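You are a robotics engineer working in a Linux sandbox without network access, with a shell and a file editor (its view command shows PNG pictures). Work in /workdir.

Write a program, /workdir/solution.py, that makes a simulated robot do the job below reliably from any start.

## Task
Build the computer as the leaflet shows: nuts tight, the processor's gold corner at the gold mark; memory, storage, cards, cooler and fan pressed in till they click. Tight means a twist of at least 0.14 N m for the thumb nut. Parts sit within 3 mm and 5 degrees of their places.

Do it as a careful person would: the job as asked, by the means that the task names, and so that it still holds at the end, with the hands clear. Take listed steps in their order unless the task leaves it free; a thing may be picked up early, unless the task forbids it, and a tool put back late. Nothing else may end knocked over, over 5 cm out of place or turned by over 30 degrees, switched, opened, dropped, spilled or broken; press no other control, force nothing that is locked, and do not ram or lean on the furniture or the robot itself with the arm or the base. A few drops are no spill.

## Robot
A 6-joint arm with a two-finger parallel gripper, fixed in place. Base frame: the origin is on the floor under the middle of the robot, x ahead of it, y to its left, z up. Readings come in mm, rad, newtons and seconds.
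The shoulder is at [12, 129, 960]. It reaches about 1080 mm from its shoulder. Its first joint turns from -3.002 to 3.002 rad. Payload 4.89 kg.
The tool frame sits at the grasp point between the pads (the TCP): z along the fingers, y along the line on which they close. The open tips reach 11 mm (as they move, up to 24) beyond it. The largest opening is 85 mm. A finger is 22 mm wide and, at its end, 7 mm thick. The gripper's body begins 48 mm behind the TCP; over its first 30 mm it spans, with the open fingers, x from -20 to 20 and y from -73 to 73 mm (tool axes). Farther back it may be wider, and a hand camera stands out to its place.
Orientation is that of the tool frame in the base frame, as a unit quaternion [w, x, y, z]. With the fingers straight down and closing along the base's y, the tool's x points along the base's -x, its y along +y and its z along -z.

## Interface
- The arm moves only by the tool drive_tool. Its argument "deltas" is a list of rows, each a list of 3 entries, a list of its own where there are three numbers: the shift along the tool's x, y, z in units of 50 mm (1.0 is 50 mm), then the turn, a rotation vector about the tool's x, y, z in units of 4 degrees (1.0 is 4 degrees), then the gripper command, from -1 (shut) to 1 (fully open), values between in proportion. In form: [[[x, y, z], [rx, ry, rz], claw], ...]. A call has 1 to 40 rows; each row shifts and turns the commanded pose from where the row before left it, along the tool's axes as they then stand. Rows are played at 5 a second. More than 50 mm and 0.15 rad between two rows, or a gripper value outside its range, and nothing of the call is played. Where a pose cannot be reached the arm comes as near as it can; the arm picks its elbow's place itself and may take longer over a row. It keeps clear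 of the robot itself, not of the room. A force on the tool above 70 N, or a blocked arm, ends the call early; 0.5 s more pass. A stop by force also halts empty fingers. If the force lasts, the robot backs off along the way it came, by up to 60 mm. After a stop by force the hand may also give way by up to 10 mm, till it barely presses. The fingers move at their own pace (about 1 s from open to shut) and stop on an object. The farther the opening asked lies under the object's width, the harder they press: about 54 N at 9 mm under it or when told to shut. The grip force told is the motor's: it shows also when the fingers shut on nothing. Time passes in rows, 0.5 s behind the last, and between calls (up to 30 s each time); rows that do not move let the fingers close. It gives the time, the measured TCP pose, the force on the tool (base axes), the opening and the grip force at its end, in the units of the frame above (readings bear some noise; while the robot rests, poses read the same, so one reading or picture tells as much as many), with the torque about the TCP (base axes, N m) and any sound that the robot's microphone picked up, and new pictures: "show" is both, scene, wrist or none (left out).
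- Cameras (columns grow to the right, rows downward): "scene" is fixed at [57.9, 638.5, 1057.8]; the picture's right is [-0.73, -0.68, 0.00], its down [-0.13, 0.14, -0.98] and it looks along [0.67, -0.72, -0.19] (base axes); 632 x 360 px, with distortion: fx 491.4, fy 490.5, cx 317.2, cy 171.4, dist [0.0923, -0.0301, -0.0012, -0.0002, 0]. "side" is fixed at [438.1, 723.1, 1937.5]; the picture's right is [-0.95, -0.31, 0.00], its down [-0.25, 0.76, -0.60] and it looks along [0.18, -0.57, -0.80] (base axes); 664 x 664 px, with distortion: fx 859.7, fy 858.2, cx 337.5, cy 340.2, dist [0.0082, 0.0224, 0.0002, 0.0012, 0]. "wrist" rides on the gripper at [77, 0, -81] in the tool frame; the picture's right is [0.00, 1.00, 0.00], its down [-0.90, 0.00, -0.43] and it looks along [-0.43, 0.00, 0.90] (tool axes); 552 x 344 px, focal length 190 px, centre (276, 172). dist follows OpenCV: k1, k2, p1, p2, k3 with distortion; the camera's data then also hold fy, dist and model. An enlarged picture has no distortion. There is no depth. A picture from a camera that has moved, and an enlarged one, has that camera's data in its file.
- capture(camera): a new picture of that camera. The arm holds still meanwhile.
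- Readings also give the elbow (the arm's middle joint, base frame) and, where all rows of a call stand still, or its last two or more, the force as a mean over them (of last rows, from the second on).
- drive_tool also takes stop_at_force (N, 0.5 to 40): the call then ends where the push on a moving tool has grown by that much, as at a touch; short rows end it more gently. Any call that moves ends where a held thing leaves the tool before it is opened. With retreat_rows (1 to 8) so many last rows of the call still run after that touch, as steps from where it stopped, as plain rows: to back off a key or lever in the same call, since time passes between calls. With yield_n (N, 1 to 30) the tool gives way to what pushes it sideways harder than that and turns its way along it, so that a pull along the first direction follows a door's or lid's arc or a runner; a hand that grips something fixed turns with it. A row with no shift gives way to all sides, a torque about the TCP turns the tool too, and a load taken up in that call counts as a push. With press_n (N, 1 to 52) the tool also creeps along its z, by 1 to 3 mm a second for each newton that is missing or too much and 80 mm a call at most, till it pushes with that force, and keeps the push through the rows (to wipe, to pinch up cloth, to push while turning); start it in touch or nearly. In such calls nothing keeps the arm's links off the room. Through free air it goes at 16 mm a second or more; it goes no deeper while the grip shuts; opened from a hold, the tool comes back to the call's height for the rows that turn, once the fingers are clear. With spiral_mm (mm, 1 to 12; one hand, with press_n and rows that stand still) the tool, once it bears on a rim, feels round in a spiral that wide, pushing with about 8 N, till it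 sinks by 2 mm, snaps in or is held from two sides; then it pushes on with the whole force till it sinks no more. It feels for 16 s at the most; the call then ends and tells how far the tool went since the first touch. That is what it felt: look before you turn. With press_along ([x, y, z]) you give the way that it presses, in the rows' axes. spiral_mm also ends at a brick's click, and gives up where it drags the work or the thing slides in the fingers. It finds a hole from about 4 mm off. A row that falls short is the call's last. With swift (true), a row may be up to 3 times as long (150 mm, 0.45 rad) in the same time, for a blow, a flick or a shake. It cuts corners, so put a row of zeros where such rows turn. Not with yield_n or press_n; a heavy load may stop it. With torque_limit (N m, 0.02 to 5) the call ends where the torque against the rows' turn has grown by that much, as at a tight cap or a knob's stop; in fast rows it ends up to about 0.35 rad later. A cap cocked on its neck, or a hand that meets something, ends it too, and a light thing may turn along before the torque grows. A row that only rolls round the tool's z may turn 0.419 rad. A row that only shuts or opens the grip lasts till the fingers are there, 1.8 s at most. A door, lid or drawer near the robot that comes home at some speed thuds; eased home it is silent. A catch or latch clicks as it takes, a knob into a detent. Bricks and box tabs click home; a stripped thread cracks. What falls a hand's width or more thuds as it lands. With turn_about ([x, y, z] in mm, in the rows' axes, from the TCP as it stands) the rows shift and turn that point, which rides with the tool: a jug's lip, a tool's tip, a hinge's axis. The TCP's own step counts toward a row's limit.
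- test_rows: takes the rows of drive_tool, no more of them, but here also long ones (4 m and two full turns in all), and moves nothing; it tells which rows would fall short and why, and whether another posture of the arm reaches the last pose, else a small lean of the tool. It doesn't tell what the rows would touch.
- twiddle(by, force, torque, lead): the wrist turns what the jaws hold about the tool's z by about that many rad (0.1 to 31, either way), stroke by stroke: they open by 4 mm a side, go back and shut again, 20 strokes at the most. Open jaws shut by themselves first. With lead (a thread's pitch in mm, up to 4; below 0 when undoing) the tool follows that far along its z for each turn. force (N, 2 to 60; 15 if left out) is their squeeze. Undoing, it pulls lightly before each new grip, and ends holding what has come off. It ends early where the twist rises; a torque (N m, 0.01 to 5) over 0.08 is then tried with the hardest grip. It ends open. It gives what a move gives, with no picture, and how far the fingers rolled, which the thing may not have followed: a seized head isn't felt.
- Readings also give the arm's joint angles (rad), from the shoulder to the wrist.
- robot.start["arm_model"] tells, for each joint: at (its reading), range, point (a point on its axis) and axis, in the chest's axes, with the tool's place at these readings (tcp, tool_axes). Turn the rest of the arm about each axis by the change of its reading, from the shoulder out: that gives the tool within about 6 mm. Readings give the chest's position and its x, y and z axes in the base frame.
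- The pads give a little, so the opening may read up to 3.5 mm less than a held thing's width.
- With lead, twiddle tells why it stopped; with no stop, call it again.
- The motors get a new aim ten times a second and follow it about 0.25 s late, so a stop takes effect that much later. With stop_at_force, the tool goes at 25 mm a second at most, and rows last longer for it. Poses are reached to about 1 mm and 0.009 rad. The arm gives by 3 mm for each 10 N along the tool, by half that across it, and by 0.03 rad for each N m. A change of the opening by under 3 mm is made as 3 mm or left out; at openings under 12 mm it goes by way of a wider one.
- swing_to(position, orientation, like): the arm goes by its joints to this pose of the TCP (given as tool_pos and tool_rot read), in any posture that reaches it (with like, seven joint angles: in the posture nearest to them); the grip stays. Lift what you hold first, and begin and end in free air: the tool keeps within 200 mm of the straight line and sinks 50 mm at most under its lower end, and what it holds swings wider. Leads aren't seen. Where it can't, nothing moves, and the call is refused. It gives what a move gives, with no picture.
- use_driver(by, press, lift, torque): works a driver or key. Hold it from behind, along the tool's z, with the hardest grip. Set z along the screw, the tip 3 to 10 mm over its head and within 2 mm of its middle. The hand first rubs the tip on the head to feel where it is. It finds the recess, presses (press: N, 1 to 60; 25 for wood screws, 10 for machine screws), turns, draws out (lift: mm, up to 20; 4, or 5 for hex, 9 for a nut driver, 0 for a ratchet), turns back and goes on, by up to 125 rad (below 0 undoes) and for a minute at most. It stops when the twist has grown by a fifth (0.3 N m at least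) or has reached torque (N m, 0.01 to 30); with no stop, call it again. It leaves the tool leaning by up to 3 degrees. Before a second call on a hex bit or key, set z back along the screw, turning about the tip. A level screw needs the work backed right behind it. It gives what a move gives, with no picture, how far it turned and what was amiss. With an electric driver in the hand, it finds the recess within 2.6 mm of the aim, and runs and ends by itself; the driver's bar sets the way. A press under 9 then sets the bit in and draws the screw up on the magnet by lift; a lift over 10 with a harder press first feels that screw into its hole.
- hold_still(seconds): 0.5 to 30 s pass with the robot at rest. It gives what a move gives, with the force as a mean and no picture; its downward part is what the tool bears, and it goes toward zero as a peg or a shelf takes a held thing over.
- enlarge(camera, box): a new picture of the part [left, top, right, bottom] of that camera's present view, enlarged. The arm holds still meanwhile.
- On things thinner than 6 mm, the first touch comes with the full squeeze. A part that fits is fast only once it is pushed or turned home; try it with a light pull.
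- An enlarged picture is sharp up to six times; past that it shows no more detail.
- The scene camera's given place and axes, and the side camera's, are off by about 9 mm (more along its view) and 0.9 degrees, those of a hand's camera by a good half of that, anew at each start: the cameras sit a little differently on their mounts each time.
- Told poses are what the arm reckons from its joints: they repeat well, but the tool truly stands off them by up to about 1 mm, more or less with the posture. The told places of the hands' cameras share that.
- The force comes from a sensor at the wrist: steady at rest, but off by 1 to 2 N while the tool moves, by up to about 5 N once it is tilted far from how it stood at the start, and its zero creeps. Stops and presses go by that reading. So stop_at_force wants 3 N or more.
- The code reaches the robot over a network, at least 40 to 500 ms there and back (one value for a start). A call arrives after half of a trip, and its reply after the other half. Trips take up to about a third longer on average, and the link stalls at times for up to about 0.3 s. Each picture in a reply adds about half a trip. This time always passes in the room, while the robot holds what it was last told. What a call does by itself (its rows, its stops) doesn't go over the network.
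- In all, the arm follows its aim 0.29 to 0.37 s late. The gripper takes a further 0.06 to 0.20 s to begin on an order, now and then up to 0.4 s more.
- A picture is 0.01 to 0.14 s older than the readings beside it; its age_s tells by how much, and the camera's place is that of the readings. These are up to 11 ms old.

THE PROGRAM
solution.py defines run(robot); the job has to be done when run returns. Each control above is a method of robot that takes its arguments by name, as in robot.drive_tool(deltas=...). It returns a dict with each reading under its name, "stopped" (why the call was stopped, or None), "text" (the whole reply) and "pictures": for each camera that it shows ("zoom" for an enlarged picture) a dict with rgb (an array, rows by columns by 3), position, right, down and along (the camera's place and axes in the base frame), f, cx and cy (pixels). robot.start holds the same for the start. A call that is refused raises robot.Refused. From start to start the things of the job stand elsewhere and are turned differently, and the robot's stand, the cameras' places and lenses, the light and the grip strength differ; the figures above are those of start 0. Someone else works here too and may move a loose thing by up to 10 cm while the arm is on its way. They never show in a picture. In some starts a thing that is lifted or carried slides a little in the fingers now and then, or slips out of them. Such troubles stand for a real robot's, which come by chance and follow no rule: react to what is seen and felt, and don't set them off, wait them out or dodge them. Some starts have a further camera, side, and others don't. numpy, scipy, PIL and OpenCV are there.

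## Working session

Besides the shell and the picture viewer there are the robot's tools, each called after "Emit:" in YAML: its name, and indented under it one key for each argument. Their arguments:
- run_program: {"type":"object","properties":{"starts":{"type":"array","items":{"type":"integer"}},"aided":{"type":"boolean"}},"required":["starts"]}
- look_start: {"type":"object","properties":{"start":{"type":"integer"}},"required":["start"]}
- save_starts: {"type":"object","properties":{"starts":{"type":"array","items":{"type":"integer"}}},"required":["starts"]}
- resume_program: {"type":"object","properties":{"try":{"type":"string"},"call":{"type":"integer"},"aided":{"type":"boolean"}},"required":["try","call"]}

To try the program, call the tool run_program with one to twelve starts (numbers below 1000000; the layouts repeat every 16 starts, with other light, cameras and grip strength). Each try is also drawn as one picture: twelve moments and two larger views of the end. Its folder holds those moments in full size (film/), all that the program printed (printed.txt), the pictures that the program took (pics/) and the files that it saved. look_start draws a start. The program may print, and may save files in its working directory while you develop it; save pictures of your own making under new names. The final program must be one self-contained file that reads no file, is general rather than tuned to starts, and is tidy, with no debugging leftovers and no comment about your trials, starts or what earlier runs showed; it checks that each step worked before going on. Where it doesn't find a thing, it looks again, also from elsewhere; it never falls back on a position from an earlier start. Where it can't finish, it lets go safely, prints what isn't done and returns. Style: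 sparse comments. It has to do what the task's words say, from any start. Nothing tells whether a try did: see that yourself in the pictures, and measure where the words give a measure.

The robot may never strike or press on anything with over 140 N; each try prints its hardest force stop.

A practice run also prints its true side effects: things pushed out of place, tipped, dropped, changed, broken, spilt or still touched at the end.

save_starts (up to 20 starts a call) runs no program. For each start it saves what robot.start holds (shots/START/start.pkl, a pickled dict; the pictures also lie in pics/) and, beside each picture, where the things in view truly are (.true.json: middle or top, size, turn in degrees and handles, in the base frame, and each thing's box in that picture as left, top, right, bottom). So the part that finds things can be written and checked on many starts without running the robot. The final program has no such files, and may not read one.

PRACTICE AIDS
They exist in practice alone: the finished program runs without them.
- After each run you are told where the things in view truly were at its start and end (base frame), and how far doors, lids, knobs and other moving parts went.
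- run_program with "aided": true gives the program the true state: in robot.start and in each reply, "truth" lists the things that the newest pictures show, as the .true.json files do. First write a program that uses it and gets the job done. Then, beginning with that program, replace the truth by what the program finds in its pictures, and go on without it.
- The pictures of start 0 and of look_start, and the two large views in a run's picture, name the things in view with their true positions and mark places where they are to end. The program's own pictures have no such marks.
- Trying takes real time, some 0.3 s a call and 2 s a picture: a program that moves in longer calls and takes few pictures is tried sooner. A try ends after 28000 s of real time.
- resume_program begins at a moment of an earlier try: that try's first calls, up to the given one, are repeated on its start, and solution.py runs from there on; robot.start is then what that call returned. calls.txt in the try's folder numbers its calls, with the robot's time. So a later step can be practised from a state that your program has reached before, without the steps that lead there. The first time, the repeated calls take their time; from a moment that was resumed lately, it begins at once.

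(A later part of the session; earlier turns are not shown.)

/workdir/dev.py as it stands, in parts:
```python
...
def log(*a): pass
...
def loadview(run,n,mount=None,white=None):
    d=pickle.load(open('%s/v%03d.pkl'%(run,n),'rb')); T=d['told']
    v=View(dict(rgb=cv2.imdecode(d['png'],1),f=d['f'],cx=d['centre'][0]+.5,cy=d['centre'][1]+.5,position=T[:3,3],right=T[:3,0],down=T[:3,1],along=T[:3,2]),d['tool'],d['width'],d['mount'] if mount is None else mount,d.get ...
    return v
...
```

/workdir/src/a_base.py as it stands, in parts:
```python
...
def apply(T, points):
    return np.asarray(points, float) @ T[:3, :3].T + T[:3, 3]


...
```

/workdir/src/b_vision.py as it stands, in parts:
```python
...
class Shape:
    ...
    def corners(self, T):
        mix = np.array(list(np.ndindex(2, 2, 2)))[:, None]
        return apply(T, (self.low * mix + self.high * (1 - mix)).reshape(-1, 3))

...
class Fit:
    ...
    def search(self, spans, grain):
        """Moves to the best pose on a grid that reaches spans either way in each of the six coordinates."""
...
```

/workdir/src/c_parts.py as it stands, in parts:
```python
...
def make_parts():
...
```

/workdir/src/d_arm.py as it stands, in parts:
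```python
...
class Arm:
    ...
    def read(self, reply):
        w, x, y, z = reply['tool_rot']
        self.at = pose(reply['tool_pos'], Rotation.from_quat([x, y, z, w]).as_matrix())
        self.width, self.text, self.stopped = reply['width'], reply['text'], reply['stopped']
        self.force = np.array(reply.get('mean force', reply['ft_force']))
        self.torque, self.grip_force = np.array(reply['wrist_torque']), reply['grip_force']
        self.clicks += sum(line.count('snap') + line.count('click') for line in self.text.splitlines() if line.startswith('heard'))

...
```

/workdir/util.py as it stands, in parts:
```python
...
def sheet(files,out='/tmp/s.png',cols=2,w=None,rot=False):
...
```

```bash
cd /workdir; cat src/b_vision.py
```

```text
# ---------------------------------------------------------------- models and pictures

RED, BROWN, COPPER, GOLD, GREEN, BLUE, BLACK, DARK, PALE = range(9)


class Shape:
    """Edge samples of a part, spots of known colour, and the boxes that make up its body."""

    def __init__(self, step=2.0):
        self.step = step
        self.points, self.tangents, self.bulge = np.zeros((0, 3)), np.zeros((0, 3)), np.zeros(0)
        self.low, self.high = np.zeros((0, 3)), np.zeros((0, 3))
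        self.spots, self.colours = np.zeros((0, 3)), np.zeros(0, int)

    def add(self, points, tangents, bulge=0.0):
        self.points = np.vstack([self.points, points])
        self.tangents = np.vstack([self.tangents, np.broadcast_to(tangents, points.shape)])
        self.bulge = np.r_[self.bulge, np.full(len(points), bulge)]
        return self

    def line(self, a, b, bulge=0.0):
        a, b = np.array(a, float), np.array(b, float)
        length = np.linalg.norm(b - a)
        if length > 2.5:
            t = np.linspace(1 / length, 1 - 1 / length, max(2, int(length / self.step)))
            self.add(a + t[:, None] * (b - a), (b - a) / length, bulge)
        return self

    def loop(self, corners):
        for a, b in zip(corners, corners[1:] + corners[:1]):
            self.line(a, b)
        return self

    def rect(self, x0, x1, y0, y1, z):
        return self.loop([(x0, y0, z), (x1, y0, z), (x1, y1, z), (x0, y1, z)])

    def circle(self, centre, radius, u=X, v=Y):
        a = np.linspace(0, 2 * np.pi, max(16, int(2 * np.pi * radius / self.step)), endpoint=False)[:, None]
        return self.add(centre + radius * (np.cos(a) * u + np.sin(a) * v), np.cos(a) * v - np.sin(a) * u)

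    def solid(self, x0, x1, y0, y1, z0, z1):
        self.low = np.vstack([self.low, (x0, y0, z0)])
        self.high = np.vstack([self.high, (x1, y1, z1)])
        return self

    def box(self, x0, x1, y0, y1, z0, z1, foot=True):
        self.rect(x0, x1, y0, y1, z1)
        if foot:
            self.rect(x0, x1, y0, y1, z0)
        for x in (x0, x1):
            for y in (y0, y1):
                self.line((x, y, z0), (x, y, z1))
        return self.solid(x0, x1, y0, y1, z0, z1)

    def walls(self, x, y, dx, dy, wall, z0, z1):
        """A rim around an opening that reaches dx and dy either way from (x, y)."""
        x0, x1, y0, y1 = x - dx - wall, x + dx + wall, y - dy - wall, y + dy + wall
        self.rect(x0, x1, y0, y1, z1).rect(x0, x1, y0, y1, z0).rect(x - dx, x + dx, y - dy, y + dy, z1)
        self.solid(x0, x - dx, y0, y1, z0, z1).solid(x + dx, x1, y0, y1, z0, z1)
        return self.solid(x0, x1, y0, y - dy, z0, z1).solid(x0, x1, y + dy, y1, z0, z1)

    def rod(self, x, y, z0, z1, radius):
        for bulge in (radius, -radius):
            self.line((x, y, z0), (x, y, z1), bulge)
        return self

    def drum(self, x, y, z0, z1, radius, foot=True):
        self.rod(x, y, z0, z1, radius).circle((x, y, z1), radius)
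        if foot:
            self.circle((x, y, z0), radius)
        for a in np.radians([15, 35, 55, 75]):
            dx, dy = radius * np.cos(a), radius * np.sin(a)
            self.solid(x - dx, x + dx, y - dy, y + dy, z0, z1)
        return self

    def paint(self, colour, xs, ys, zs):
        spots = np.stack(np.meshgrid(xs, ys, zs), -1).reshape(-1, 3)
        self.spots, self.colours = np.vstack([self.spots, spots]), np.r_[self.colours, np.full(len(spots), colour)]
        return self

    def include(self, other, offset):
        for name in ('points', 'low', 'high', 'spots'):
            setattr(self, name, np.vstack([getattr(self, name), getattr(other, name) + offset]))
        for name in ('tangents', 'bulge', 'colours'):
            setattr(self, name, np.concatenate([getattr(self, name), getattr(other, name)]))
        return self

    def corners(self, T):
        mix = np.array(list(np.ndindex(2, 2, 2)))[:, None]
        return apply(T, (self.low * mix + self.high * (1 - mix)).reshape(-1, 3))

    def boxes(self, T):
        """Rows of centre, three axes and half sizes, for the solids at this pose."""
        axes = np.broadcast_to(T[:3, :3].T, (len(self.low), 3, 3))
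        centres, halves = apply(T, (self.low + self.high) / 2), (self.high - self.low) / 2
        return np.concatenate([centres[:, None], axes, halves[:, None]], 1)

    def hides(self, eye, points, margin=-0.15):
        """Which of the points are out of sight from the eye, all in the shape's frame."""
        if not len(self.low) or not len(points):
            return np.zeros(len(points), bool)
        ray = (points - eye)[:, None, :]
        ray = np.where(np.abs(ray) < 1e-9, 1e-9, ray)
        a, b = (self.low - margin - eye) / ray, (self.high + margin - eye) / ray
        near, far = np.minimum(a, b).max(2), np.maximum(a, b).min(2)
        return ((near < far) & (near < 1) & (far > 0)).any(1)


class View:
    """A picture with its camera. The mount corrects the camera's told place, white its colour cast."""

    def __init__(self, picture, tool, width, mount, white):
        self.rgb = np.ascontiguousarray(picture['rgb'])
        self.f, self.centre = float(picture['f']), np.float32([picture['cx'], picture['cy']]) - 0.5
        axes = np.stack([picture[k] for k in ('right', 'down', 'along')], 1).astype(float)
        self.told = pose(picture['position'], Rotation.from_matrix(axes).as_matrix())
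        self.tool, self.width, self.mount, self.white = tool, width, mount, white
        self.size = np.array(self.rgb.shape[1::-1])
        self.blurred = {}

    @property
    def camera(self):
        return self.told @ self.mount

    def from_tool(self):
        """The same view in the tool's frame, in which a held part stands still."""
        view = copy.copy(self)
        view.told, view.tool = inv(self.tool) @ self.told, np.eye(4)
        return view

    def pixels(self, local):
        return self.f * local[..., :2] / np.maximum(local[..., 2:], 1) + self.centre

    def project(self, points):
        return self.pixels(apply(inv(self.camera), points))

    def on_level(self, uv, z):
        camera = self.camera
        uv = (np.asarray(uv, float) - self.centre) / self.f
        ray = np.concatenate([uv, np.ones(uv.shape[:-1] + (1,))], -1) @ camera[:3, :3].T
        return camera[:3, 3] + ray * (z - camera[2, 3]) / ray[..., 2:]

    def inside(self, uv, border=0):
        u, v, (right, bottom) = uv[..., 0], uv[..., 1], self.size - 1 - border
        return (u >= border) & (v >= border) & (u <= right) & (v <= bottom)

    def sample(self, uv, blur=0.7):
        """Colours at these pixels, on a scale that lifts the dark ones."""
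        if blur not in self.blurred:
            self.blurred[blur] = cv2.GaussianBlur(16 * np.sqrt(self.rgb.astype(np.float32) + 8), (0, 0), blur)
        flat_uv = uv.reshape(-1, 2).astype(np.float32)
        grid = np.zeros((-(-len(flat_uv) // 1024) * 1024, 2), np.float32)
        grid[:len(flat_uv)] = flat_uv
        colours = cv2.remap(self.blurred[blur], grid.reshape(-1, 1024, 2), None, cv2.INTER_LINEAR,
                            borderMode=cv2.BORDER_REPLICATE)
        return colours.reshape(-1, 3)[:len(flat_uv)].reshape(uv.shape[:-1] + (3,))

    def masks(self):
        rgb = cv2.GaussianBlur(self.rgb / (255 * self.white), (0, 0), 0.7).astype(np.float32)
        hue, rich, bright = cv2.split(cv2.cvtColor(rgb, cv2.COLOR_RGB2HSV))
        hue, usual = (hue + 30) % 360 - 30, np.percentile(bright, 65)
        rich = rich * (bright > 0.06)
        bands = [(-20, 6, 0.3), (2, 17, 0.3), (12, 35, 0.35), (33, 68, 0.22), (100, 175, 0.22), (190, 250, 0.28)]
        masks = [(hue > low) & (hue < high) & (rich > least) for low, high, least in bands]
        masks += [(bright < share * usual) & (rich < 0.4) for share in (0.45, 0.72)]
        return np.array(masks + [(bright > 0.95 * usual) & (rich < 0.25)])

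    def coloured(self, uv, colours):
        u, v = np.moveaxis(np.clip(np.rint(uv), 0, self.size - 1).astype(int), -1, 0)
        return self.masks[colours, v, u] & self.inside(uv)

    def blobs(self, colour, level, least, most):
        """Middles, on that level, of the patches of a colour whose area lies between least and most."""
        mask = self.masks[colour].astype(np.uint8)
        scale = (self.camera[2, 3] - level) / self.f
        kernel = np.ones((1 + 2 * int(np.sqrt(least) / scale / 8),) * 2, np.uint8)
        mask = cv2.morphologyEx(cv2.morphologyEx(mask, cv2.MORPH_CLOSE, kernel), cv2.MORPH_OPEN, kernel)
        found = []
        for contour in cv2.findContours(mask, cv2.RETR_LIST, cv2.CHAIN_APPROX_NONE)[0]:
            if len(contour) < 5 or cv2.contourArea(contour, True) > 0:
                continue
            rim = self.on_level(contour[:, 0], level)
            if np.all((rim - self.camera[:3, 3]) @ self.camera[:3, 2] > 0):
                middle, sides, _ = cv2.minAreaRect(rim[:, :2].astype(np.float32))
                if least < (sides[0] + scale) * (sides[1] + scale) < most:
                    found.append(np.r_[middle, level])
        return found

    def blocked(self, points, others=()):
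        """Which points the hand or the other (shape, pose) pairs cover."""
        hidden = np.zeros(len(points), bool)
        for shape, T, margin in [(hand_shape(round(self.width)), self.tool, 0.3)] + [(s, T, -0.1) for s, T in others]:
            back = inv(T)
            hidden |= shape.hides(apply(back, self.camera[:3, 3]), apply(back, points), margin)
        return hidden

    def outline(self, shape, T, others=()):
        """The shape's edge points and tangents that this view should show, in the shape's frame."""
        eye = apply(inv(T), self.camera[:3, 3])
        side = np.cross(shape.tangents, unit(shape.points - eye))
        slant = np.linalg.norm(side, axis=1)
        points = shape.points + shape.bulge[:, None] * side / np.maximum(slant, 1e-6)[:, None]
        local = apply(inv(self.camera) @ T, points)
        keep = np.flatnonzero(self.inside(self.pixels(local), 4) & (local[:, 2] > 20) & (slant > 0.25))
        keep = keep[~shape.hides(eye, points[keep])]
        keep = keep[~self.blocked(apply(T, points[keep]), others)]
        return points[keep], shape.tangents[keep]

    def spots(self, shape, T, others=()):
        """The shape's coloured spots that this view should show, and their colours."""
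        local = apply(inv(self.camera) @ T, shape.spots)
        keep = self.inside(self.pixels(local), 2) & (local[:, 2] > 20)
        keep &= ~shape.hides(apply(inv(T), self.camera[:3, 3]), shape.spots)
        keep &= ~self.blocked(apply(T, shape.spots), others)
        return shape.spots[keep], shape.colours[keep]

    def edges_near(self, T, points, tangents, reach):
        """Pixel, normal, mm per pixel, and offsets and strengths of the edges that cross each normal."""
        to_camera = inv(self.camera) @ T
        local = apply(to_camera, points)
        uv = self.pixels(local)
        along = unit(self.pixels(apply(to_camera, points + 0.2 * tangents)) - uv)
        normal = along[:, ::-1] * (1, -1)
        scale = local[:, 2] / self.f
        half = int(np.clip(reach / np.median(scale), 3, 60)) + 2
        steps = np.arange(-half, half + 1.0)
        spread = np.linspace(-1, 1, 5)[:, None] * np.clip(0.7 / np.median(scale), 1, 4)
        profile = self.sample(uv[:, None, None] + steps[:, None, None] * normal[:, None, None]
                              + spread * along[:, None, None]).mean(2)
        slope = np.linalg.norm(profile[:, 2:] - profile[:, :-2], axis=2) / 2
        a, b, c = slope[:, :-2], slope[:, 1:-1], slope[:, 2:]
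        peak = (b > a) & (b >= c) & (b > 2.0)
        offset = steps[2:-2] + 0.5 * (a - c) / np.minimum(a - 2 * b + c, -1e-6)
        peak &= self.inside(uv[:, None] + offset[..., None] * normal[:, None], 1.5)
        return uv, normal, scale, offset, np.where(peak, b, 0)


PLANAR = (50, 50, 1e-3, 1e-6, 1e-6, 1)
LEVEL = (50, 50, 2, 1e-6, 1e-6, 1)


class Fit:
    """A shape's pose, fitted to the edges in some views. Slack is how far each of its six coordinates may stray."""

    def __init__(self, shape, T, views, slack=PLANAR, others=(), frame=None):
        self.shape, self.T, self.views, self.others = shape, T, views, others
        self.frame = np.eye(4) if frame is None else frame
        self.start, self.slack = T, np.array(slack, float)
        self.seen, self.support, self.sigma = 0, 0.0, np.full(6, np.inf)

    def measure(self, reach):
        self.marks = []
        for view in self.views:
            points, tangents = view.outline(self.shape, self.T, self.others)
            if len(points):
                self.marks.append((view, points) + view.edges_near(self.T, points, tangents, reach))

    def equations(self, width):
        """Normal equations for the pose (first six) and the camera's mount (last six)."""
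        H, g, self.hits = np.zeros((12, 12)), np.zeros(12), []
        for view, points, uv, normal, scale, offset, strength in self.marks:
            to_camera = inv(view.camera) @ self.T
            local = apply(to_camera, points)
            miss = (offset - ((view.pixels(local) - uv) * normal).sum(1)[:, None]) * scale[:, None]
            spread = np.maximum(width, 0.7 * scale)[:, None]
            weight = strength / (strength + 6) * np.exp(-0.5 * (miss / spread) ** 2)
            rows = np.arange(len(points))
            best = weight.argmax(1)
            miss, weight = miss[rows, best], weight[rows, best]
            pull = np.c_[normal, -(normal * local[:, :2]).sum(1) / local[:, 2]]
            own = pull @ to_camera[:3, :3] @ self.frame[:3, :3]
            J = np.c_[own, np.cross(apply(inv(self.frame), points), own), -pull, -np.cross(local, pull)]
            trust = weight / np.maximum(0.5, 1.5 * scale) ** 2
            H += J.T @ (J * trust[:, None])
            g += J.T @ (miss * trust)
            self.hits.append(np.minimum(1, weight / 0.3) * (np.abs(miss) < np.maximum(0.5, 1.2 * scale)))
        self.seen = sum(map(len, self.hits))
        self.support = sum(hits.sum() for hits in self.hits) / max(self.seen, 1)
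        strayed = as_six(inv(self.start @ self.frame) @ self.T @ self.frame)
        H[:6, :6] += np.diag(self.slack ** -2)
        g[:6] -= strayed / self.slack ** 2
        return H, g

    def move(self, six):
        self.T = self.T @ self.frame @ nudge(six) @ inv(self.frame)

    def refine(self, widths=(1.0, 0.5, 0.3)):
        for width in widths:
            self.measure(3 * width + 0.5)
            for _ in range(6):
                H, g = self.equations(width)
                self.move(np.linalg.solve(H[:6, :6], g[:6]))
        self.sigma = np.sqrt(np.diag(np.linalg.inv(H[:6, :6])))
        return self

    def colour_match(self):
        hits = [view.coloured(view.project(apply(self.T, spots)), colours)
                for view in self.views for spots, colours in [view.spots(self.shape, self.T, self.others)]]
        return (np.concatenate(hits).sum() + 0.5) / (sum(map(len, hits)) + 1)

    def quality(self):
        return self.support * np.sqrt(self.colour_match()) * min(1, self.seen / (0.3 * len(self.shape.points)))

    def evidence(self, other):
        """The support among those edges that would show elsewhere in the other fit."""
        total, count = 4.0, 8
        for (view, points, _, normal, scale, _, _), hits in zip(self.marks, self.hits):
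            moved = view.project(apply(other.T, points)) - view.project(apply(self.T, points))
            telling = np.abs((moved * normal).sum(1)) * scale > 0.8
            total, count = total + hits[telling].sum(), count + telling.sum()
        return total / count

    def search(self, spans, grain):
        """Moves to the best pose on a grid that reaches spans either way in each of the six coordinates."""
        self.score = 0.0
        sights = [(view, *view.outline(self.shape, self.T, self.others), *view.spots(self.shape, self.T, self.others))
                  for view in self.views]
        sights = [s for s in sights if len(s[1]) > 3]
        if not sights:
            return self
        arm = np.sqrt(np.mean(apply(inv(self.frame), np.vstack([s[1] for s in sights])) ** 2) * 3)
        axes = [np.linspace(-s, s, 2 * int(np.ceil(s * (arm if k > 2 else 1) / grain)) + 1)
                for k, s in enumerate(spans)]
        grid = np.stack(np.meshgrid(*axes, indexing='ij'), -1).reshape(-1, 6).astype(np.float32)
        turns = Rotation.from_rotvec(grid[:, 3:]).as_matrix().astype(np.float32)
        edges, colour = np.zeros((2, len(grid)))
        total, used, painted = sum(len(s[1]) for s in sights), 0, 0
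        for view, points, tangents, spots, colours in sights:
            pick = np.linspace(0, len(points) - 1, min(len(points), 3 + 200 * len(points) // total)).astype(int)
            used, painted = used + len(pick), painted + len(spots)
            to_camera = (inv(view.camera) @ self.T @ self.frame).astype(np.float32)
            points, spots = (apply(inv(self.frame), p).astype(np.float32) for p in (points[pick], spots))
            tangents = (tangents[pick] @ self.frame[:3, :3]).astype(np.float32)
            blur = max(0.8, round(grain * view.f / np.median(apply(to_camera, points)[:, 2])) / 2)
            for i in range(0, len(grid), 500):
                R = (to_camera[:3, :3] @ turns[i:i + 500]).transpose(0, 2, 1)
                origin = (grid[i:i + 500, :3] @ to_camera[:3, :3].T + to_camera[:3, 3])[:, None]
                local = points @ R + origin
                uv = view.pixels(local)
                along = view.pixels(local + tangents @ R) - uv
                normal = along[..., ::-1] * np.float32([blur, -blur]) / np.hypot(along[..., :1], along[..., 1:] + 1e-6)
                step = view.sample(uv + normal, blur) - view.sample(uv - normal, blur)
                step = np.sqrt(np.einsum('...k,...k', step, step))
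                edges[i:i + 500] += (step / (step + 15) * view.inside(uv)).sum(1)
                colour[i:i + 500] += view.coloured(view.pixels(spots @ R + origin), colours).sum(1)
        score = edges / used + 0.4 * colour / (painted + 2)
        self.score = score.max()
        self.move(grid[score.argmax()].astype(float))
        return self


def calibrate(fit, mount):
    """Fits the pose and, in place, the mount that the views share. Each view first finds its edges alone."""
    alone = [Fit(fit.shape, fit.T, [view], (20, 20, 10, 0.02, 0.02, 0.03), fit.others) for view in fit.views]
    alone = [f.search((15, 15, 8, 0, 0, 0.015), 3).refine((2, 1, 0.5)) for f in alone]
    fit.marks = [mark for f in alone if f.support > 0.6 for mark in f.marks]
    slack = np.array([8, 8, 8, 0.02, 0.02, 0.02])
    for width in (20, 5, 2, 1, 0.5, 0.3):
        if width < 2:
            fit.measure(3 * width + 0.5)
        for _ in range(6):
            H, g = fit.equations(width)
            H[6:, 6:] += np.diag(slack ** -2)
            g[6:] -= as_six(mount) / slack ** 2
            step = np.linalg.solve(H, g)
            fit.move(step[:6])
            mount[:] = mount @ nudge(step[6:])
    return fit
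```

```bash
cd /workdir; python3 - <<'E'
from dev import *
r='runs/020_start25'
ims=[loadview(r,n).rgb for n in (227,240)]
import glob
print(sorted(glob.glob(r+'/v2[3-7]*.pkl')))
ims+=[loadview('runs/020_start16',213).rgb,loadview('runs/020_start16',235).rgb]
sheet(ims,cols=2,w=620)
E
```

```text
['runs/020_start25/v238.pkl', 'runs/020_start25/v240.pkl', 'runs/020_start25/v251.pkl', 'runs/020_start25/v253.pkl', 'runs/020_start25/v267.pkl', 'runs/020_start25/v269.pkl', 'runs/020_start25/v274.pkl', 'runs/020_start25/v276.pkl']
```

View /tmp/s.png

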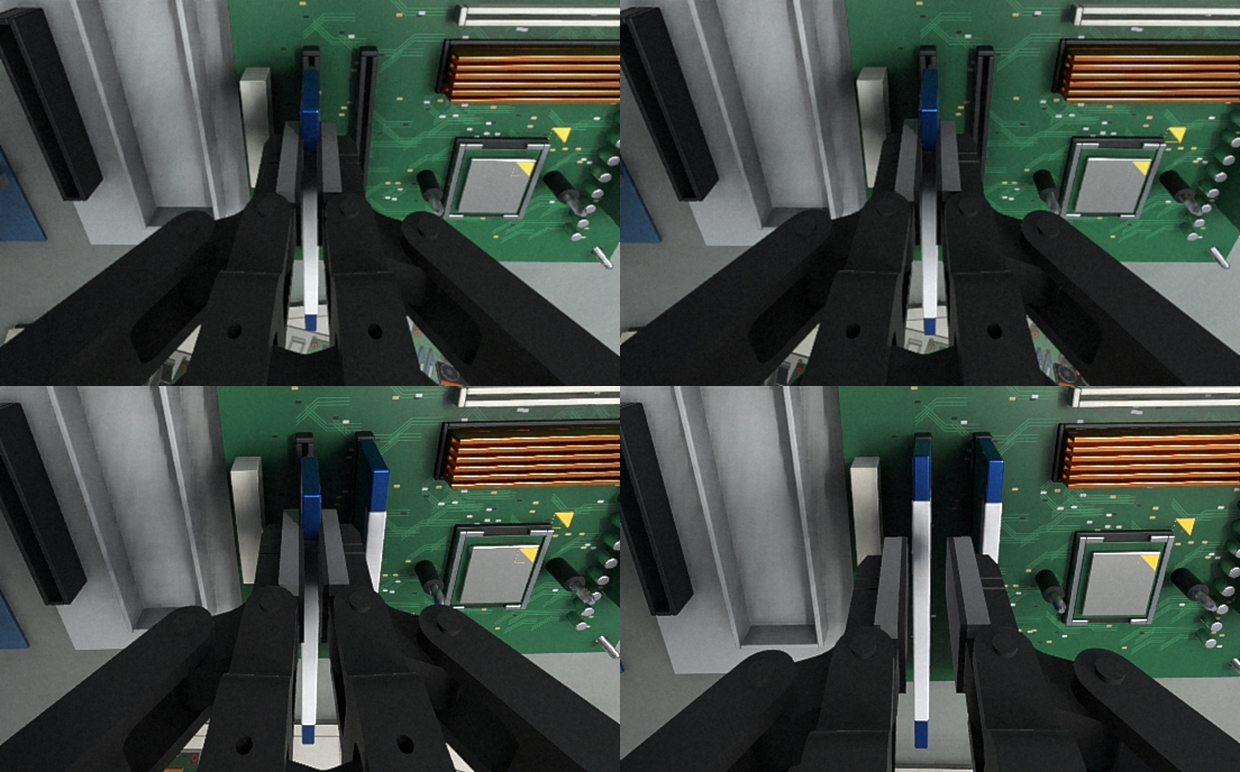

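```bash
cd /workdir; ls shots | tr '\n' ' '; python3 - <<'E'
import pickle,numpy as np
from util import sheet
np.set_printoptions(precision=2,suppress=True)
ims=[]
for s in range(16):
    d=pickle.load(open('shots/%d/start.pkl'%s,'rb')); p=d['pictures']['scene']
    print(s,np.array(p['position']).round(),np.array(p['along']),p['rgb'].shape,round(p['f']),list(d['pictures']))
    if s in(2,5,6,9,12,15): ims.append(p['rgb'])
sheet(ims,cols=2,w=560)
E
```

```text
0 1 10 11 12 13 14 15 2 3 4 5 6 7 8 9 0 [  58.  638. 1058.] [ 0.67 -0.72 -0.19] (360, 632, 3) 491 ['scene', 'wrist', 'side']
1 [ 119.  666. 1341.] [ 0.61 -0.63 -0.48] (360, 632, 3) 497 ['scene', 'wrist', 'side']
2 [ 143.  564. 1141.] [ 0.62 -0.73 -0.29] (360, 632, 3) 497 ['scene', 'wrist', 'side']
3 [ 293.  751. 1246.] [ 0.43 -0.82 -0.37] (360, 632, 3) 497 ['scene', 'wrist', 'side']
4 [ 558.  934. 1255.] [ 0.17 -0.9  -0.41] (360, 632, 3) 497 ['scene', 'wrist', 'side']
5 [ 107.  699. 1191.] [ 0.54 -0.75 -0.39] (360, 632, 3) 490 ['scene', 'wrist', 'side']
6 [ 179.  719. 1128.] [ 0.61 -0.74 -0.28] (360, 632, 3) 497 ['scene', 'wrist', 'side']
7 [-101.  577. 1237.] [ 0.72 -0.57 -0.39] (360, 632, 3) 497 ['scene', 'wrist', 'side']
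8 [ -37.  534. 1207.] [ 0.71 -0.61 -0.36] (360, 632, 3) 497 ['scene', 'wrist', 'side']
9 [ -34.  414. 1150.] [ 0.8  -0.53 -0.3 ] (360, 632, 3) 497 ['scene', 'wrist', 'side']
10 [  50.  801. 1224.] [ 0.62 -0.69 -0.37] (360, 632, 3) 497 ['scene', 'wrist', 'side']
11 [ 116.  629. 1297.] [ 0.55 -0.71 -0.45] (360, 632, 3) 497 ['scene', 'wrist', 'side']
12 [ 497.  549. 1220.] [ 0.   -0.92 -0.39] (360, 632, 3) 497 ['scene', 'wrist', 'side']
13 [ 343.  746. 1195.] [ 0.44 -0.82 -0.37] (360, 632, 3) 497 ['scene', 'wrist', 'side']
14 [ 364.  869. 1166.] [ 0.43 -0.85 -0.3 ] (360, 632, 3) 497 ['scene', 'wrist', 'side']
15 [ 555.  872. 1070.] [ 0.14 -0.96 -0.23] (360, 632, 3) 497 ['scene', 'wrist', 'side']
```

View /tmp/s.png

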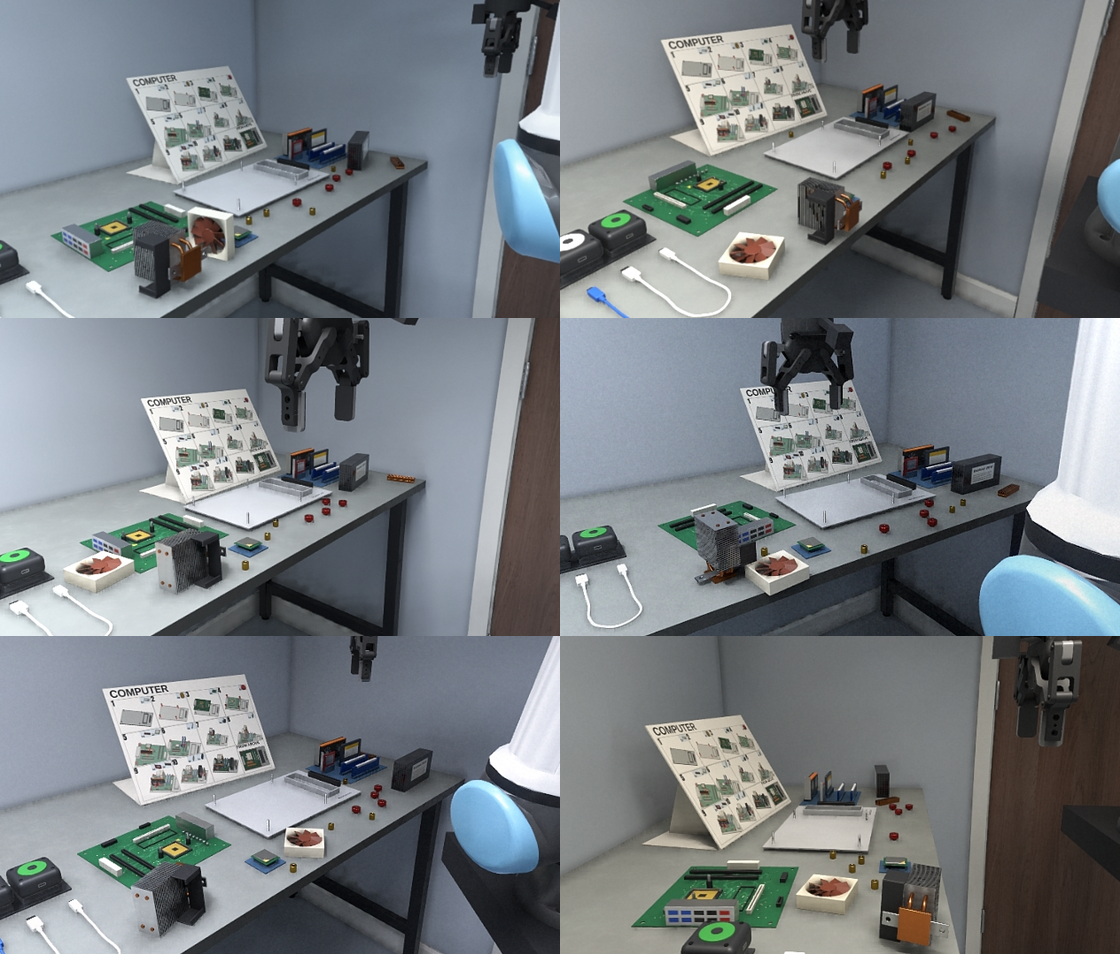

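```bash
cd /workdir; cat > exp/inhand.py <<'E'
from dev import *
import re
P=make_parts(); NM={'nut':'thumb nut'}
def inhand(tag,kinds):
  for run in sorted(glob.glob('runs/%s_start*'%tag)):
    L=open(run+'/log.txt').read().split('\n'); cp=None; n=None; out=[]; first=False
    for l in L:
        m=re.match(r'== checkpoint (\d+) taken',l)
        if m: cp=pickle.load(open('%s/cp%03d.pkl'%(run,int(m[1])),'rb')); first=True
        if l.startswith('  view'): n=int(l.split()[1])
        if l.startswith('held') and first:
            first=False; part=P[cp['held']]
            if part.kind not in kinds: continue
            tool=pickle.load(open('%s/v%03d.pkl'%(run,n),'rb'))['tool']; T=tool@cp['taken']
            c=part.shape.corners(np.eye(4)); mid=(c.min(0)+c.max(0))/2; est=apply(T,mid)
            th=[t for t in pickle.load(open('%s/t%03d.pkl'%(run,n),'rb')) if t['name']==NM.get(part.kind,part.kind)]
            if not th: continue
            t=min(th,key=lambda t:np.linalg.norm(t['centre']-est)); d=(t['centre']-est)@T[:3,:3]
            out.append('%s %d,%d,%d t%d'%(part.kind[:3],*np.round(d),t['tilt']))
    print(run[-2:],' | '.join(out))
E
python3 - <<'E'
exec(open('exp/inhand.py').read())
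inhand('020',('mainboard','storage module','processor','memory stick','cooler','drive','power supply'))
inhand('020',('spacer','nut'))
E
```

```text
16 mai -1,-1,0 t0 | sto 1,-1,-1 t0 | pro 0,0,1 t0 | mem 1,0,-1 t0 | mem 2,0,-1 t0 | coo 0,0,-1 t1 | dri 1,-1,0 t0 | pow -1,0,-2 t0
17 mai 0,0,0 t0 | sto 0,0,0 t0 | pro 0,0,1 t0 | mem 0,-1,0 t1 | mem 1,0,0 t1 | coo 0,1,1 t0 | coo 1,0,1 t1 | dri 0,0,2 t1 | pow 1,1,1 t1
18 mai 0,-1,0 t1 | sto -1,0,-1 t0 | pro -1,1,1 t0 | mem 0,0,0 t0 | mem -1,0,0 t0 | coo 0,0,-1 t0 | coo -1,1,0 t0 | pow 0,-2,-2 t0
19 mai 0,1,-1 t0 | sto 0,0,-2 t0 | pro 0,-1,0 t0 | mem 0,0,-2 t1 | mem 0,0,-3 t1 | coo 1,-1,-2 t1 | dri 0,0,-1 t0 | pow 0,1,-1 t0
20 mai 0,0,0 t0 | sto 0,0,1 t0 | pro 0,0,1 t0 | mem 2,0,-1 t1 | coo 0,0,1 t1 | coo 0,-1,0 t1 | dri 0,0,2 t1 | pow 0,2,-1 t0
21 mai -1,1,0 t0 | sto 0,0,-2 t1 | pro 0,0,1 t0 | mem 1,0,0 t1 | coo 0,0,0 t0 | dri 1,0,0 t0 | pow -1,0,-4 t0
22 mai -1,0,1 t1 | sto -1,-1,2 t0 | pro -1,0,2 t0 | mem 2,0,-5 t1 | mem 1,0,0 t1 | coo 0,-1,1 t1 | coo 0,-1,2 t1 | pow 0,0,-1 t0
24 mai 0,0,-2 t1 | sto 1,-1,0 t0 | mem 0,-1,-2 t0 | mem 0,-1,-3 t1 | coo 1,-1,-1 t1 | dri 0,0,-1 t1 | pow 1,-1,-2 t0
25 mai 0,-1,0 t0 | sto 1,0,0 t0 | pro 0,-1,0 t0 | mem 1,-1,-4 t2 | coo 2,0,-1 t0 | dri 0,-1,0 t1 | pow 1,0,-2 t0
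28 mai 0,0,-1 t0 | mai -1,0,0 t0 | pro -3,0,1 t0 | mem -1,0,-2 t1 | coo 0,0,0 t1 | dri -2,0,-1 t2 | pow 0,-1,-3 t0
29 mai 0,1,-1 t0 | sto 0,1,-2 t1 | pro 0,0,1 t0 | mem 1,0,-1 t1 | coo 0,-1,-1 t0 | coo 1,0,-1 t0 | dri -1,-1,-10 t8 | pow 1,0,-1 t0
30 mai 0,0,-1 t0 | sto 0,0,1 t0 | pro -1,0,1 t0 | mem 0,0,-1 t1 | mem -1,0,-1 t1 | coo 0,-1,0 t0 | dri 1,0,-1 t1
16 spa -1,-1,0 t0 | spa -1,-1,0 t0 | spa 0,0,0 t0 | spa -1,0,1 t0 | nut 0,0,0 t0
17 spa -1,0,2 t0 | spa -1,0,1 t1 | spa 0,-1,1 t0 | spa -1,0,1 t1 | nut -1,0,0 t1
18 spa -1,0,1 t0 | spa -1,0,1 t0 | spa -2,0,1 t0 | spa -1,0,1 t0 | nut -1,-1,0 t0
19 spa 0,0,-1 t0 | spa 1,0,-1 t0 | spa 0,0,-1 t0 | spa 0,0,0 t0 | nut 1,0,-2 t0
20 spa -1,0,1 t0 | spa 0,0,2 t0 | spa -2,0,1 t0 | spa -1,0,1 t0 | nut 1,-1,0 t0
21 spa 0,0,0 t0 | spa 0,0,0 t0 | spa 1,1,0 t0 | spa 1,1,0 t0 | nut 1,-1,0 t0
22 spa -1,0,1 t0 | spa -1,0,3 t0 | spa -2,0,3 t0 | spa -1,0,2 t0 | nut 1,1,0 t0
24 spa 0,0,-2 t0 | spa -1,-1,-1 t0 | spa -1,-1,-1 t0 | spa 0,0,-1 t0 | nut -1,1,-1 t0
25 spa 0,0,1 t0 | spa 0,-1,1 t0 | spa 0,-1,0 t0 | spa 1,-1,0 t0 | nut 1,1,0 t0
28 spa 0,0,-1 t0 | spa -1,0,1 t0 | spa -1,0,1 t0 | spa -1,0,0 t1 | nut -1,0,-1 t0
29 spa 1,0,0 t0 | spa 2,0,0 t0 | spa 1,0,0 t0 | nut 2,-1,-2 t0
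30 spa 0,-1,0 t0 | spa -1,0,0 t0 | spa -2,0,1 t0 | spa -1,0,1 t0 | nut 1,0,0 t0
```

```bash
cd /workdir; for s in 16 28; do echo == $s; python3 tr.py 020 $s fan "" 230 | grep -v "^ off\|^ view" | tail -8; done; grep -A14 "^FAILED fan" runs/020_start19/log.txt | cut -c1-150 | tail -9;  python3 tr.py 020 19 fan "" 200 | grep -v "^ off\|^ view" | head -14
```

```text
== 16
START fan
PLAN fan (((2, 0, 22), 0, -22), 0) 3.5 True 0
 #255 533.9 n23 at [628.4 254.8 939.4] e [122.6 0.2 148.3] [-50 377 29] F [-1.5 1.7 1.3] w 85.0 g 0 stopped in row 16: the arm was blocked (arm near the robot's body); the commanded pose is now the measured one
FAILED fan Failed('the arm was stopped on its way')
 #256 534.9 n1 at [630.3 254. 977.7] e [1.9 -0.8 -1.7] [-1 4 -2] F [-1.3 1.1 0.6] w 85.0 g 0 
== 28
START fan
PLAN fan (((-2, 0, 22), 0, 30), 0) 4.4 True 0
 #271 564.0 n30 at [434.3 -147.8 969.7] e [-8.2 -1.1 165. ] [57 -50 -92] F [1.2 0.7 0.2] w 85.3 g 0 stopped in row 25: the arm was blocked (arm near the robot's body); the commanded pose is now the measured one
FAILED fan Failed('the arm was stopped on its way')
 #272 565.0 n1 at [435.9 -148.6 1009.2] e [1.6 -0.8 -0.5] [2 -3 -5] F [2.2 -0.5 0. ] w 85.3 g 0 
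  File "solution.py", line 1540, in install
    goal = self.fetch(part, goal, seat.depth + 12, choices)
  File "solution.py", line 1422, in fetch
    if self.take(part, start):
       ~~~~~~~~~^^^^^^^^^^^^^
  File "solution.py", line 1324, in take
    if self.approach(part, stance):
       ~~~~~~~~~~~~~^^^^^^^^^^^^^^
  File "solution.py", line 1298, in approach
START fan
PLAN fan (((2, 0, 22), 0, -22), 0) 3.5 True 0
FAILED fan ValueError('matmul: Input operand 1 does not have enough dimensions (has 0, gufunc core with signature (n?,k),(k,m?)->(n?,m?) requires 1)')
Traceback (most recent call last):
 File "solution.py", line 1611, in attempt
 b.install(seat); return True
 ~~~~~~~~~^^^^^^
 File "solution.py", line 1540, in install
 goal = self.fetch(part, goal, seat.depth + 12, choices)
 File "solution.py", line 1422, in fetch
 if self.take(part, start):
 ~~~~~~~~~^^^^^^^^^^^^^
 File "solution.py", line 1324, in take
 if self.approach(part, stance):
```

```bash
cd /workdir; python3 tr.py 020 20 "memory stick 1" "" 150 | grep -v "^ off\|^ view" | head -12; for s in 20 25; do python3 tr.py 020 $s "graphics card" "" 170 | grep -v "^ off\|^ view" | head -9; done; grep -A30 "^FAILED drive" runs/020_start18/log.txt | grep -A1 "File" | grep -v "^--" | cut -c1-150 | tail -8
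```

```text
START memory stick 1
PLAN memory stick 1 (((0, 0, 30), 0, 0), 0) 4.8 True 0
 #179 392.6 n13 at [840.5 -365.2 881.8] e [1.3 -0.9 -0.2] [1 1 3] F [-0.4 0.2 1. ] w 15.6 g 0 
confirm memory stick 1 [-0.51 0.21 0.7 0. -0. -0. ] sup 0.98 q 0.94 375
 #181 396.6 n14 at [839.4 -364.4 817.4] e [0.7 -0.2 -0.3] [-1 1 5] F [-0.5 0.3 0.6] w 15.6 g 0 {'saf': 5} 
confirm memory stick 1 [0.12 0.54 0.73 0.01 -0. 0. ] sup 0.96 q 0.82 290
 #183 399.2 n7 at [840. -364.5 794. ] e [1.2 -0.5 5.6] [-1 7 4] F [0.3 -0.3 0.3] w 15.6 g 0 {'saf': 5} stopped in row 7: touch
 #184 400.4 n2 at [840.2 -364.9 835.1] e [1.4 -0.4 1. ] [2 6 6] F [-0.5 0. -0.1] w 15.6 g 0 
 #185 403.7 n12 at [809.1 -349.6 985.2] e [-0.2 0.2 -0.5] [-3 -6 2] F [-0.6 0.1 -0.1] w 15.6 g 0 
confirm power supply [-0.83 0.55 0.49 0. -0. -0. ] sup 0.99 q 0.97 301
confirm memory stick 1 [-0.02 -0.53 -0.68 -0.01 -0. -0. ] sup 0.84 q 0.81 392
confirm memory stick 2 [0.64 -0.14 -0.43 -0.01 0. 0. ] sup 0.76 q 0.72 321
START graphics card
PLAN graphics card (((5, -7.3, 59), 0, 52), 4) 8.5 True 0
 #391 806.2 n16 at [966.6 -268.4 868.5] e [0.1 -0.7 -0.5] [0 1 0] F [0.9 -1.5 0.1] w 28.9 g 0 
confirm graphics card [-0.46 -0.4 0.7 0.01 -0. -0. ] sup 0.98 q 0.36 222
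 #393 807.8 n2 at [964.4 -236.7 893.8] e [0.1 -0.1 0.4] [1 0 2] F [1.3 -1.7 -0.7] w 28.9 g 0 
 #394 811.9 n16 at [834.5 -293.4 986. ] e [0.8 -0.1 0.3] [-3 5 -1] F [-1.2 0.7 0.2] w 28.9 g 0 
PLAN graphics card (((5, -7.3, 59), 0, 52), 4) 8.5 True 0
 #396 816.8 n16 at [966.7 -267.8 869.3] e [0.2 -0.1 0.3] [2 2 1] F [0.5 -2. -1.2] w 28.9 g 0 
confirm graphics card [-0.65 -0.67 0.55 0.01 0. -0. ] sup 0.96 q 0.37 231
START graphics card
PLAN graphics card (((-25, -7.3, 59), 0, 45), 0) 5.6 True 0
 #322 679.0 n16 at [920.8 -397.5 878.5] e [0.2 -0.9 -0.1] [1 -1 -3] F [-0.2 -2.9 -0.6] w 26.0 g 0 
confirm graphics card [0.26 0.43 1.9 0.01 -0. -0.01] sup 0.96 q 0.87 493
 #324 683.2 n14 at [921.4 -443.3 834.2] e [0.1 -0.7 -0.7] [-5 -1 3] F [-0.1 -2.5 -0.7] w 26.0 g 0 {'saf': 5} 
confirm graphics card [0.56 0.81 0.58 -0. -0. 0. ] sup 0.97 q 0.34 195
 #326 684.9 n2 at [921.7 -414.7 862.9] e [0.2 -0.2 -0.4] [-2 0 -2] F [0.3 -3.1 -1.6] w 26.0 g 0 
 #327 688.6 n14 at [779.1 -412.5 986.3] e [0.4 0.1 -0.5] [0 4 -3] F [0.1 0.4 -0.2] w 26.0 g 0 
PLAN graphics card (((-25, -7.3, 59), 0, 45), 0) 5.8 True 0
  File "solution.py", line 1190, in route
    tops = [lifted(T, max(0, self.bench.desk + height - self.lowest(T))) for T in (start, goal)]
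  File "solution.py", line 1180, in lowest
    boxes = self.body(T)
  File "solution.py", line 1176, in body
    boxes = robot_boxes(T, self.arm.opening if self.held is None else self.grasp.width)
  File "solution.py", line 773, in robot_boxes
    points = posture(T)[2]
```

```bash
cd /workdir; python3 tr.py 020 17 fan "" 170 | grep -v "^ view" | uniq | sed -n '2,30p'; python3 tr.py 020 22 "storage module" "storage module" 170 | uniq | tail -17
```

```text
PLAN fan (((-2, 0, 22), 0, 30), 0) 4.3 True 0
 #252 536.0 n26 at [704.3 266.8 801.5] e [-1.4 -0.2 -0.8] [1 -1 3] F [1.1 1.7 -1.1] w 85.2 g 0 
confirm fan [0.85 -0.59 -0.2 0. 0. 0. ] sup 0.73 q 0.70 337
 #254 539.9 n15 at [721.7 212.2 769.3] e [-0.3 -0. -0.3] [1 -1 2] F [1.5 1.8 -0.8] w 85.2 g 0 {'saf': 5} 
confirm fan [-0.45 0.83 -0.07 0. 0. 0. ] sup 0.77 q 0.73 337
 #256 542.3 n7 at [728.7 187.9 754.5] e [0. -0.2 -0.1] [0 1 0] F [1.3 2.5 0.1] w 85.2 g 0 {'saf': 5} 
 #257 543.7 n2 at [728.9 188.2 755.5] e [0.2 0.1 0.9] [0 3 -1] F [0.4 2. 1.6] w 80.0 g 50 
 #258 545.0 n3 at [729.1 188.1 773.7] e [0.4 0. -0.9] [-1 4 0] F [1.3 1.7 -2.4] w 80.0 g 50 
 #259 550.8 n25 at [856. -70.8 927.3] e [-0. 0.2 1.1] [-1 -2 2] F [-1.4 -1. 0.3] w 80.0 g 50 
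held fan [0.2 0.3 0.4 2.5 -7.4 1.5] [-6.7 -0.2 7.8 1.9 138. 1.1] sup 0.71 0.63 gain -0.11 319 
 #261 552.9 n5 at [854.9 -70.7 908.6] e [-0.2 -0.3 -0. ] [-4 -2 2] F [-1.5 -1.1 0.3] w 80.0 g 50 {'saf': 5} 
held fan [0.2 0.3 0.4 3.7 -6.9 1.8] [-6.7 -0.7 7.7 1.9 138.4 -0. ] sup 0.72 0.67 gain -0.02 638 
 #263 554.5 n2 at [855.2 -70.2 905.2] e [-0.5 -0.1 0.4] [-4 -6 0] F [-1.5 -1.7 0.6] w 80.0 g 50 
 #264 555.8 n12 at [855.2 -70.1 902.2] e [-0.5 -0. 38.9] [-3 -6 -6] F [-1.7 -1.4 -0.4] w 80.0 g 50 {'saf': 5} stopped in row 3: touch
 off [-0.28 -0.08 34.93 -2.72 -5.96 -6.04]
 #265 578.5 n8 at [856.5 -71.7 869.5] e [1. -1.6 -32.6] [12 3 27] F [-1.4 -1.5 6.5] w 80.0 g 50 {P52.0, S3} went: [1.0, -1.2, 0.8] | heard: pop
 off [0.68 -1.36 2.29 10.74 1.53 26.62]
 #266 580.0 n4 at [856.8 -73.1 866.8] e [0.3 -1.4 -2.7] [7 2 11] F [-7.9 -2.1 33.2] w 80.0 g 52 {P52.0} 
 #267 581.5 n4 at [856.6 -73.6 862.4] e [-0.2 -0.5 -4.4] [0 -1 5] F [-9.6 -1.9 46.8] w 80.4 g 52 {P52.0} 
 #268 583.0 n4 at [856.7 -73.9 858.8] e [0.1 -0.3 -3.6] [-4 1 2] F [-11. -2.3 47.3] w 80.4 g 52 {P52.0} 
 #269 585.5 n9 at [856.7 -72.4 859.9] e [0. 1.5 1.1] [-18 2 2] F [-3.2 -4.9 8.3] w 80.4 g 52 {P1.6} 
 #270 586.8 n3 at [856.6 -72.3 859.9] e [-0.1 0.1 0. ] [3 0 0] F [-1.3 -4.1 1. ] w 80.4 g 51 {P1.6} 
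 off [0.61 -2.27 -7.36 -1.23 5.02 46.56]
RESULT fan clicks 0 height -7.4
 off [0.61 -2.27 -7.36 -1.23 5.02 46.56]
 #271 588.1 n2 at [856.3 -70.3 859.5] e [-0.3 2. -0.4] [11 -4 21] F [-1.7 -1.8 0.9] w 85.2 g 0 
 #272 589.2 n2 at [857.8 -90.6 894. ] e [-0.1 1.4 -0.7] [11 -4 21] F [-1.3 -1.5 0.7] w 85.2 g 0 
INSPECT fan [1. 0.8 1.8 0.5 9.4 22.2] sup 0.78 q 0.60 299
 #171 333.3 n2 at [886.9 -28.8 788.5] e [-0.1 0.2 -0.2] [2 7 2] F [-0.1 -0.8 -0.6] w 80.0 g 59 
 #172 334.8 n4 at [887.2 -28.9 784.7] e [0.2 0.1 5.4] [0 7 2] F [-0.4 -1.1 1.3] w 80.0 g 58 {'saf': 5} stopped in row 4: touch
 off [0.05 0.09 1.37 -0.04 6.68 1.66]
 #173 352.2 n8 at [889.9 -29.9 783.6] e [2.9 -1. -1.2] [-2 60 13] F [0.1 -1.4 10.4] w 80.0 g 58 {P51.4, S3} went: [2.8, -1.0, -0.3]
 off [1.75 -0.92 0.16 -1.83 61.02 13.42]
 #174 354.3 n4 at [889.8 -29.5 783.1] e [-0.1 0.4 -0.5] [6 -4 -1] F [-6. 1.2 25.5] w 80.0 g 60 {P51.4} 
 #175 355.9 n4 at [889.8 -29.4 782.8] e [0. 0.1 -0.3] [0 -2 -2] F [-11.5 2.2 49. ] w 80.0 g 59 {P51.4} 
 #176 357.5 n4 at [889.9 -29.4 782.8] e [0.1 0. 0. ] [-2 0 0] F [-11.9 2.3 50.8] w 80.0 g 60 {P51.4} 
 #177 360.3 n10 at [890.1 -29.4 783.6] e [0.2 0. 0.8] [0 6 0] F [-1.2 0.1 9. ] w 80.0 g 58 {P1.0} 
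 #178 361.7 n3 at [890.1 -29.4 783.6] e [0. 0. 0.] [0 0 0] F [0.2 -0.5 0.3] w 80.0 g 59 {P1.0} 
 off [1.95 -0.34 0.16 2.74 61.01 10.08]
RESULT storage module clicks 0 height 0.2
 off [1.95 -0.34 0.16 2.74 61.01 10.08]
 #179 363.1 n2 at [890.1 -29.4 783.6] e [0. 0. 0.] [0 0 0] F [0.2 -0.6 -0.2] w 85.1 g 0 
 #180 364.2 n2 at [880.3 -29.7 822.3] e [-0. -0.3 -0.1] [0 -2 0] F [-0.1 -1. -1.1] w 85.1 g 0 
 view 181 [891, -29, 774] y90 t0 z[767, 781]
INSPECT storage module [1.3 0.1 1.3 3.4 0.7 1.7] sup 1.00 q 0.98 453
```

```bash
cd /workdir; python3 - <<'E'
import glob,re,collections
D=collections.defaultdict(list)
for run in sorted(glob.glob('runs/020_start*')):
    cur=None
    for l in open(run+'/log.txt'):
        if l.startswith('START'): cur=l[6:].strip().rstrip(' 1234')
        m=re.search(r'heard: ([^|\n]*)',l)
        if m: D[cur].append(run[-2:]+':'+m[1].strip())
for k,v in D.items(): print(k,' '.join(v))
E
python3 tr.py 020 29 drive drive 150 | grep -v "^ off" | sed -n '11,24p';  python3 tr.py 020 30 "power supply" "power supply" 190 | grep -v "^ off" | tail -9
```

```text
storage module 16:snap 17:snap 18:snap 19:snap 20:snap 21:snap 25:snap 29:snap 30:snap
memory stick 16:snap 17:snap 17:snap 18:snap 19:snap 19:snap 21:snap 22:snap 22:snap 24:snap 24:snap 28:snap 29:thud 29:snap 30:snap 30:snap
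cooler 16:snap 17:snap 18:snap 19:snap 20:snap 21:snap 22:snap 25:snap 28:snap 29:snap 30:snap
network card 16:snap 17:snap 18:snap 19:snap 21:snap 24:snap 25:snap 28:snap 29:snap 30:snap
graphics card 16:snap 17:snap 19:snap 21:snap 24:snap 28:snap 30:snap
fan 17:pop 18:snap 20:pop 20:snap 20:pop 21:thud, thud 21:thud 22:pop 25:snap 30:thud
processor 21:thud
spacer 22:thud 29:thud
 #399 930.2 n3 at [923.3 -464.4 829.1] e [-1. 0. -2.] [7 -8 -2] F [-0.3 3.2 -1.9] w 7.3 g 45 
 #400 935.6 n22 at [830.6 -313.6 859.8] e [-0.2 -0.1 -0.4] [-6 10 -2] F [2.4 1.9 0.5] w 6.7 g 56 
 view 401 [869, -314, 817] y90 t8 z[775, 858]
held drive [-0.1 -0.2 -0. -4.1 -1.2 -0.7] [-2.1 -0.2 -6.4 0.6 -178. -2. ] sup 0.93 0.87 gain -0.01 138 
 #402 938.2 n5 at [829.3 -313.1 840.6] e [-0.3 0.1 0.1] [0 1 0] F [2.2 1.3 0.1] w 6.7 g 57 {'saf': 5} 
 view 403 [867, -313, 798] y89 t7 z[756, 839]
held drive [-0.1 -0.3 -0.1 -12.3 0.8 4.1] [8.1 -0.4 5.1 -12.9 -39.2 4.9] sup 0.87 0.84 gain 0.04 399 
 #404 940.3 n2 at [829.8 -313.4 838.5] e [-0.5 -0.7 1. ] [2 1 5] F [-1.4 2.4 1.8] w 6.7 g 56 
 #405 941.7 n8 at [829.1 -313.5 837. ] e [-1.2 -0.8 24.5] [2 -5 5] F [0. 1.5 0.2] w 6.7 g 57 {'saf': 5} stopped in row 3: touch
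 #406 953.5 n8 at [821.9 -312.7 821.6] e [-8.2 0.3 -15.5] [-1 -165 0] F [-1.6 2.5 15.5] w 6.7 g 57 {P52.0, S3} went: [-7.3, 0.2, -15.3] | stopped in r
 #407 955.2 n4 at [821.7 -312.6 821.3] e [-0.2 0.1 -0.3] [-1 -2 -3] F [-1. 3. 2.3] w 6.7 g 56 {P2.8} 
RESULT drive clicks 0 height 12.3
 #408 956.8 n3 at [822.4 -312.5 831.6] e [0.7 0.1 -1.4] [0 9 0] F [1.7 1.9 -0.2] w 6.7 g 56 
 #409 959.4 n8 at [830.5 -313.5 859.4] e [0.2 -0.8 -0.1] [-2 -5 -1] F [2.4 1.9 0. ] w 6.7 g 56 
 #395 807.5 n8 at [706.4 -427.8 820.3] e [0.1 0.8 0.2] [0 0 -1] F [0.3 0.4 0.1] w 52.0 g 0 {'saf': 5} 
 #396 809.5 n2 at [706.1 -427.8 820.4] e [-0.2 0.8 0.3] [-3 0 -1] F [-0. 0.5 0.6] w 40.5 g 66 
 #397 810.9 n3 at [706.3 -428. 840. ] e [0. 0.6 -0.1] [1 1 -1] F [0.2 0.2 -6.8] w 40.5 g 66 
 #398 815.2 n18 at [822.8 -209.2 917.3] e [1.5 -1.5 47.1] [9 -14 9] F [-2.6 0.3 0.5] w 40.5 g 66 stopped in row 18: the force on the tool passed its limit at 80 N (the readings are from afte
FAILED power supply Failed('the arm was stopped on its way')
 #399 816.4 n10 at [822.7 -209.2 917.2] e [-0.1 0. 39.9] [0 -2 0] F [0. -0.5 -4.8] w 40.5 g 66 {'saf': 4} stopped in row 3: touch
 #400 817.8 n2 at [823.2 -209.5 917.2] e [0.4 -0.3 0.1] [-8 -6 -8] F [-0.3 -0.1 -1.2] w 45.9 g 0 
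 #401 819.0 n2 at [822.2 -208.7 957. ] e [0. 0.8 -0.1] [-8 -6 -8] F [0.5 0.2 -0.5] w 45.9 g 0 
```

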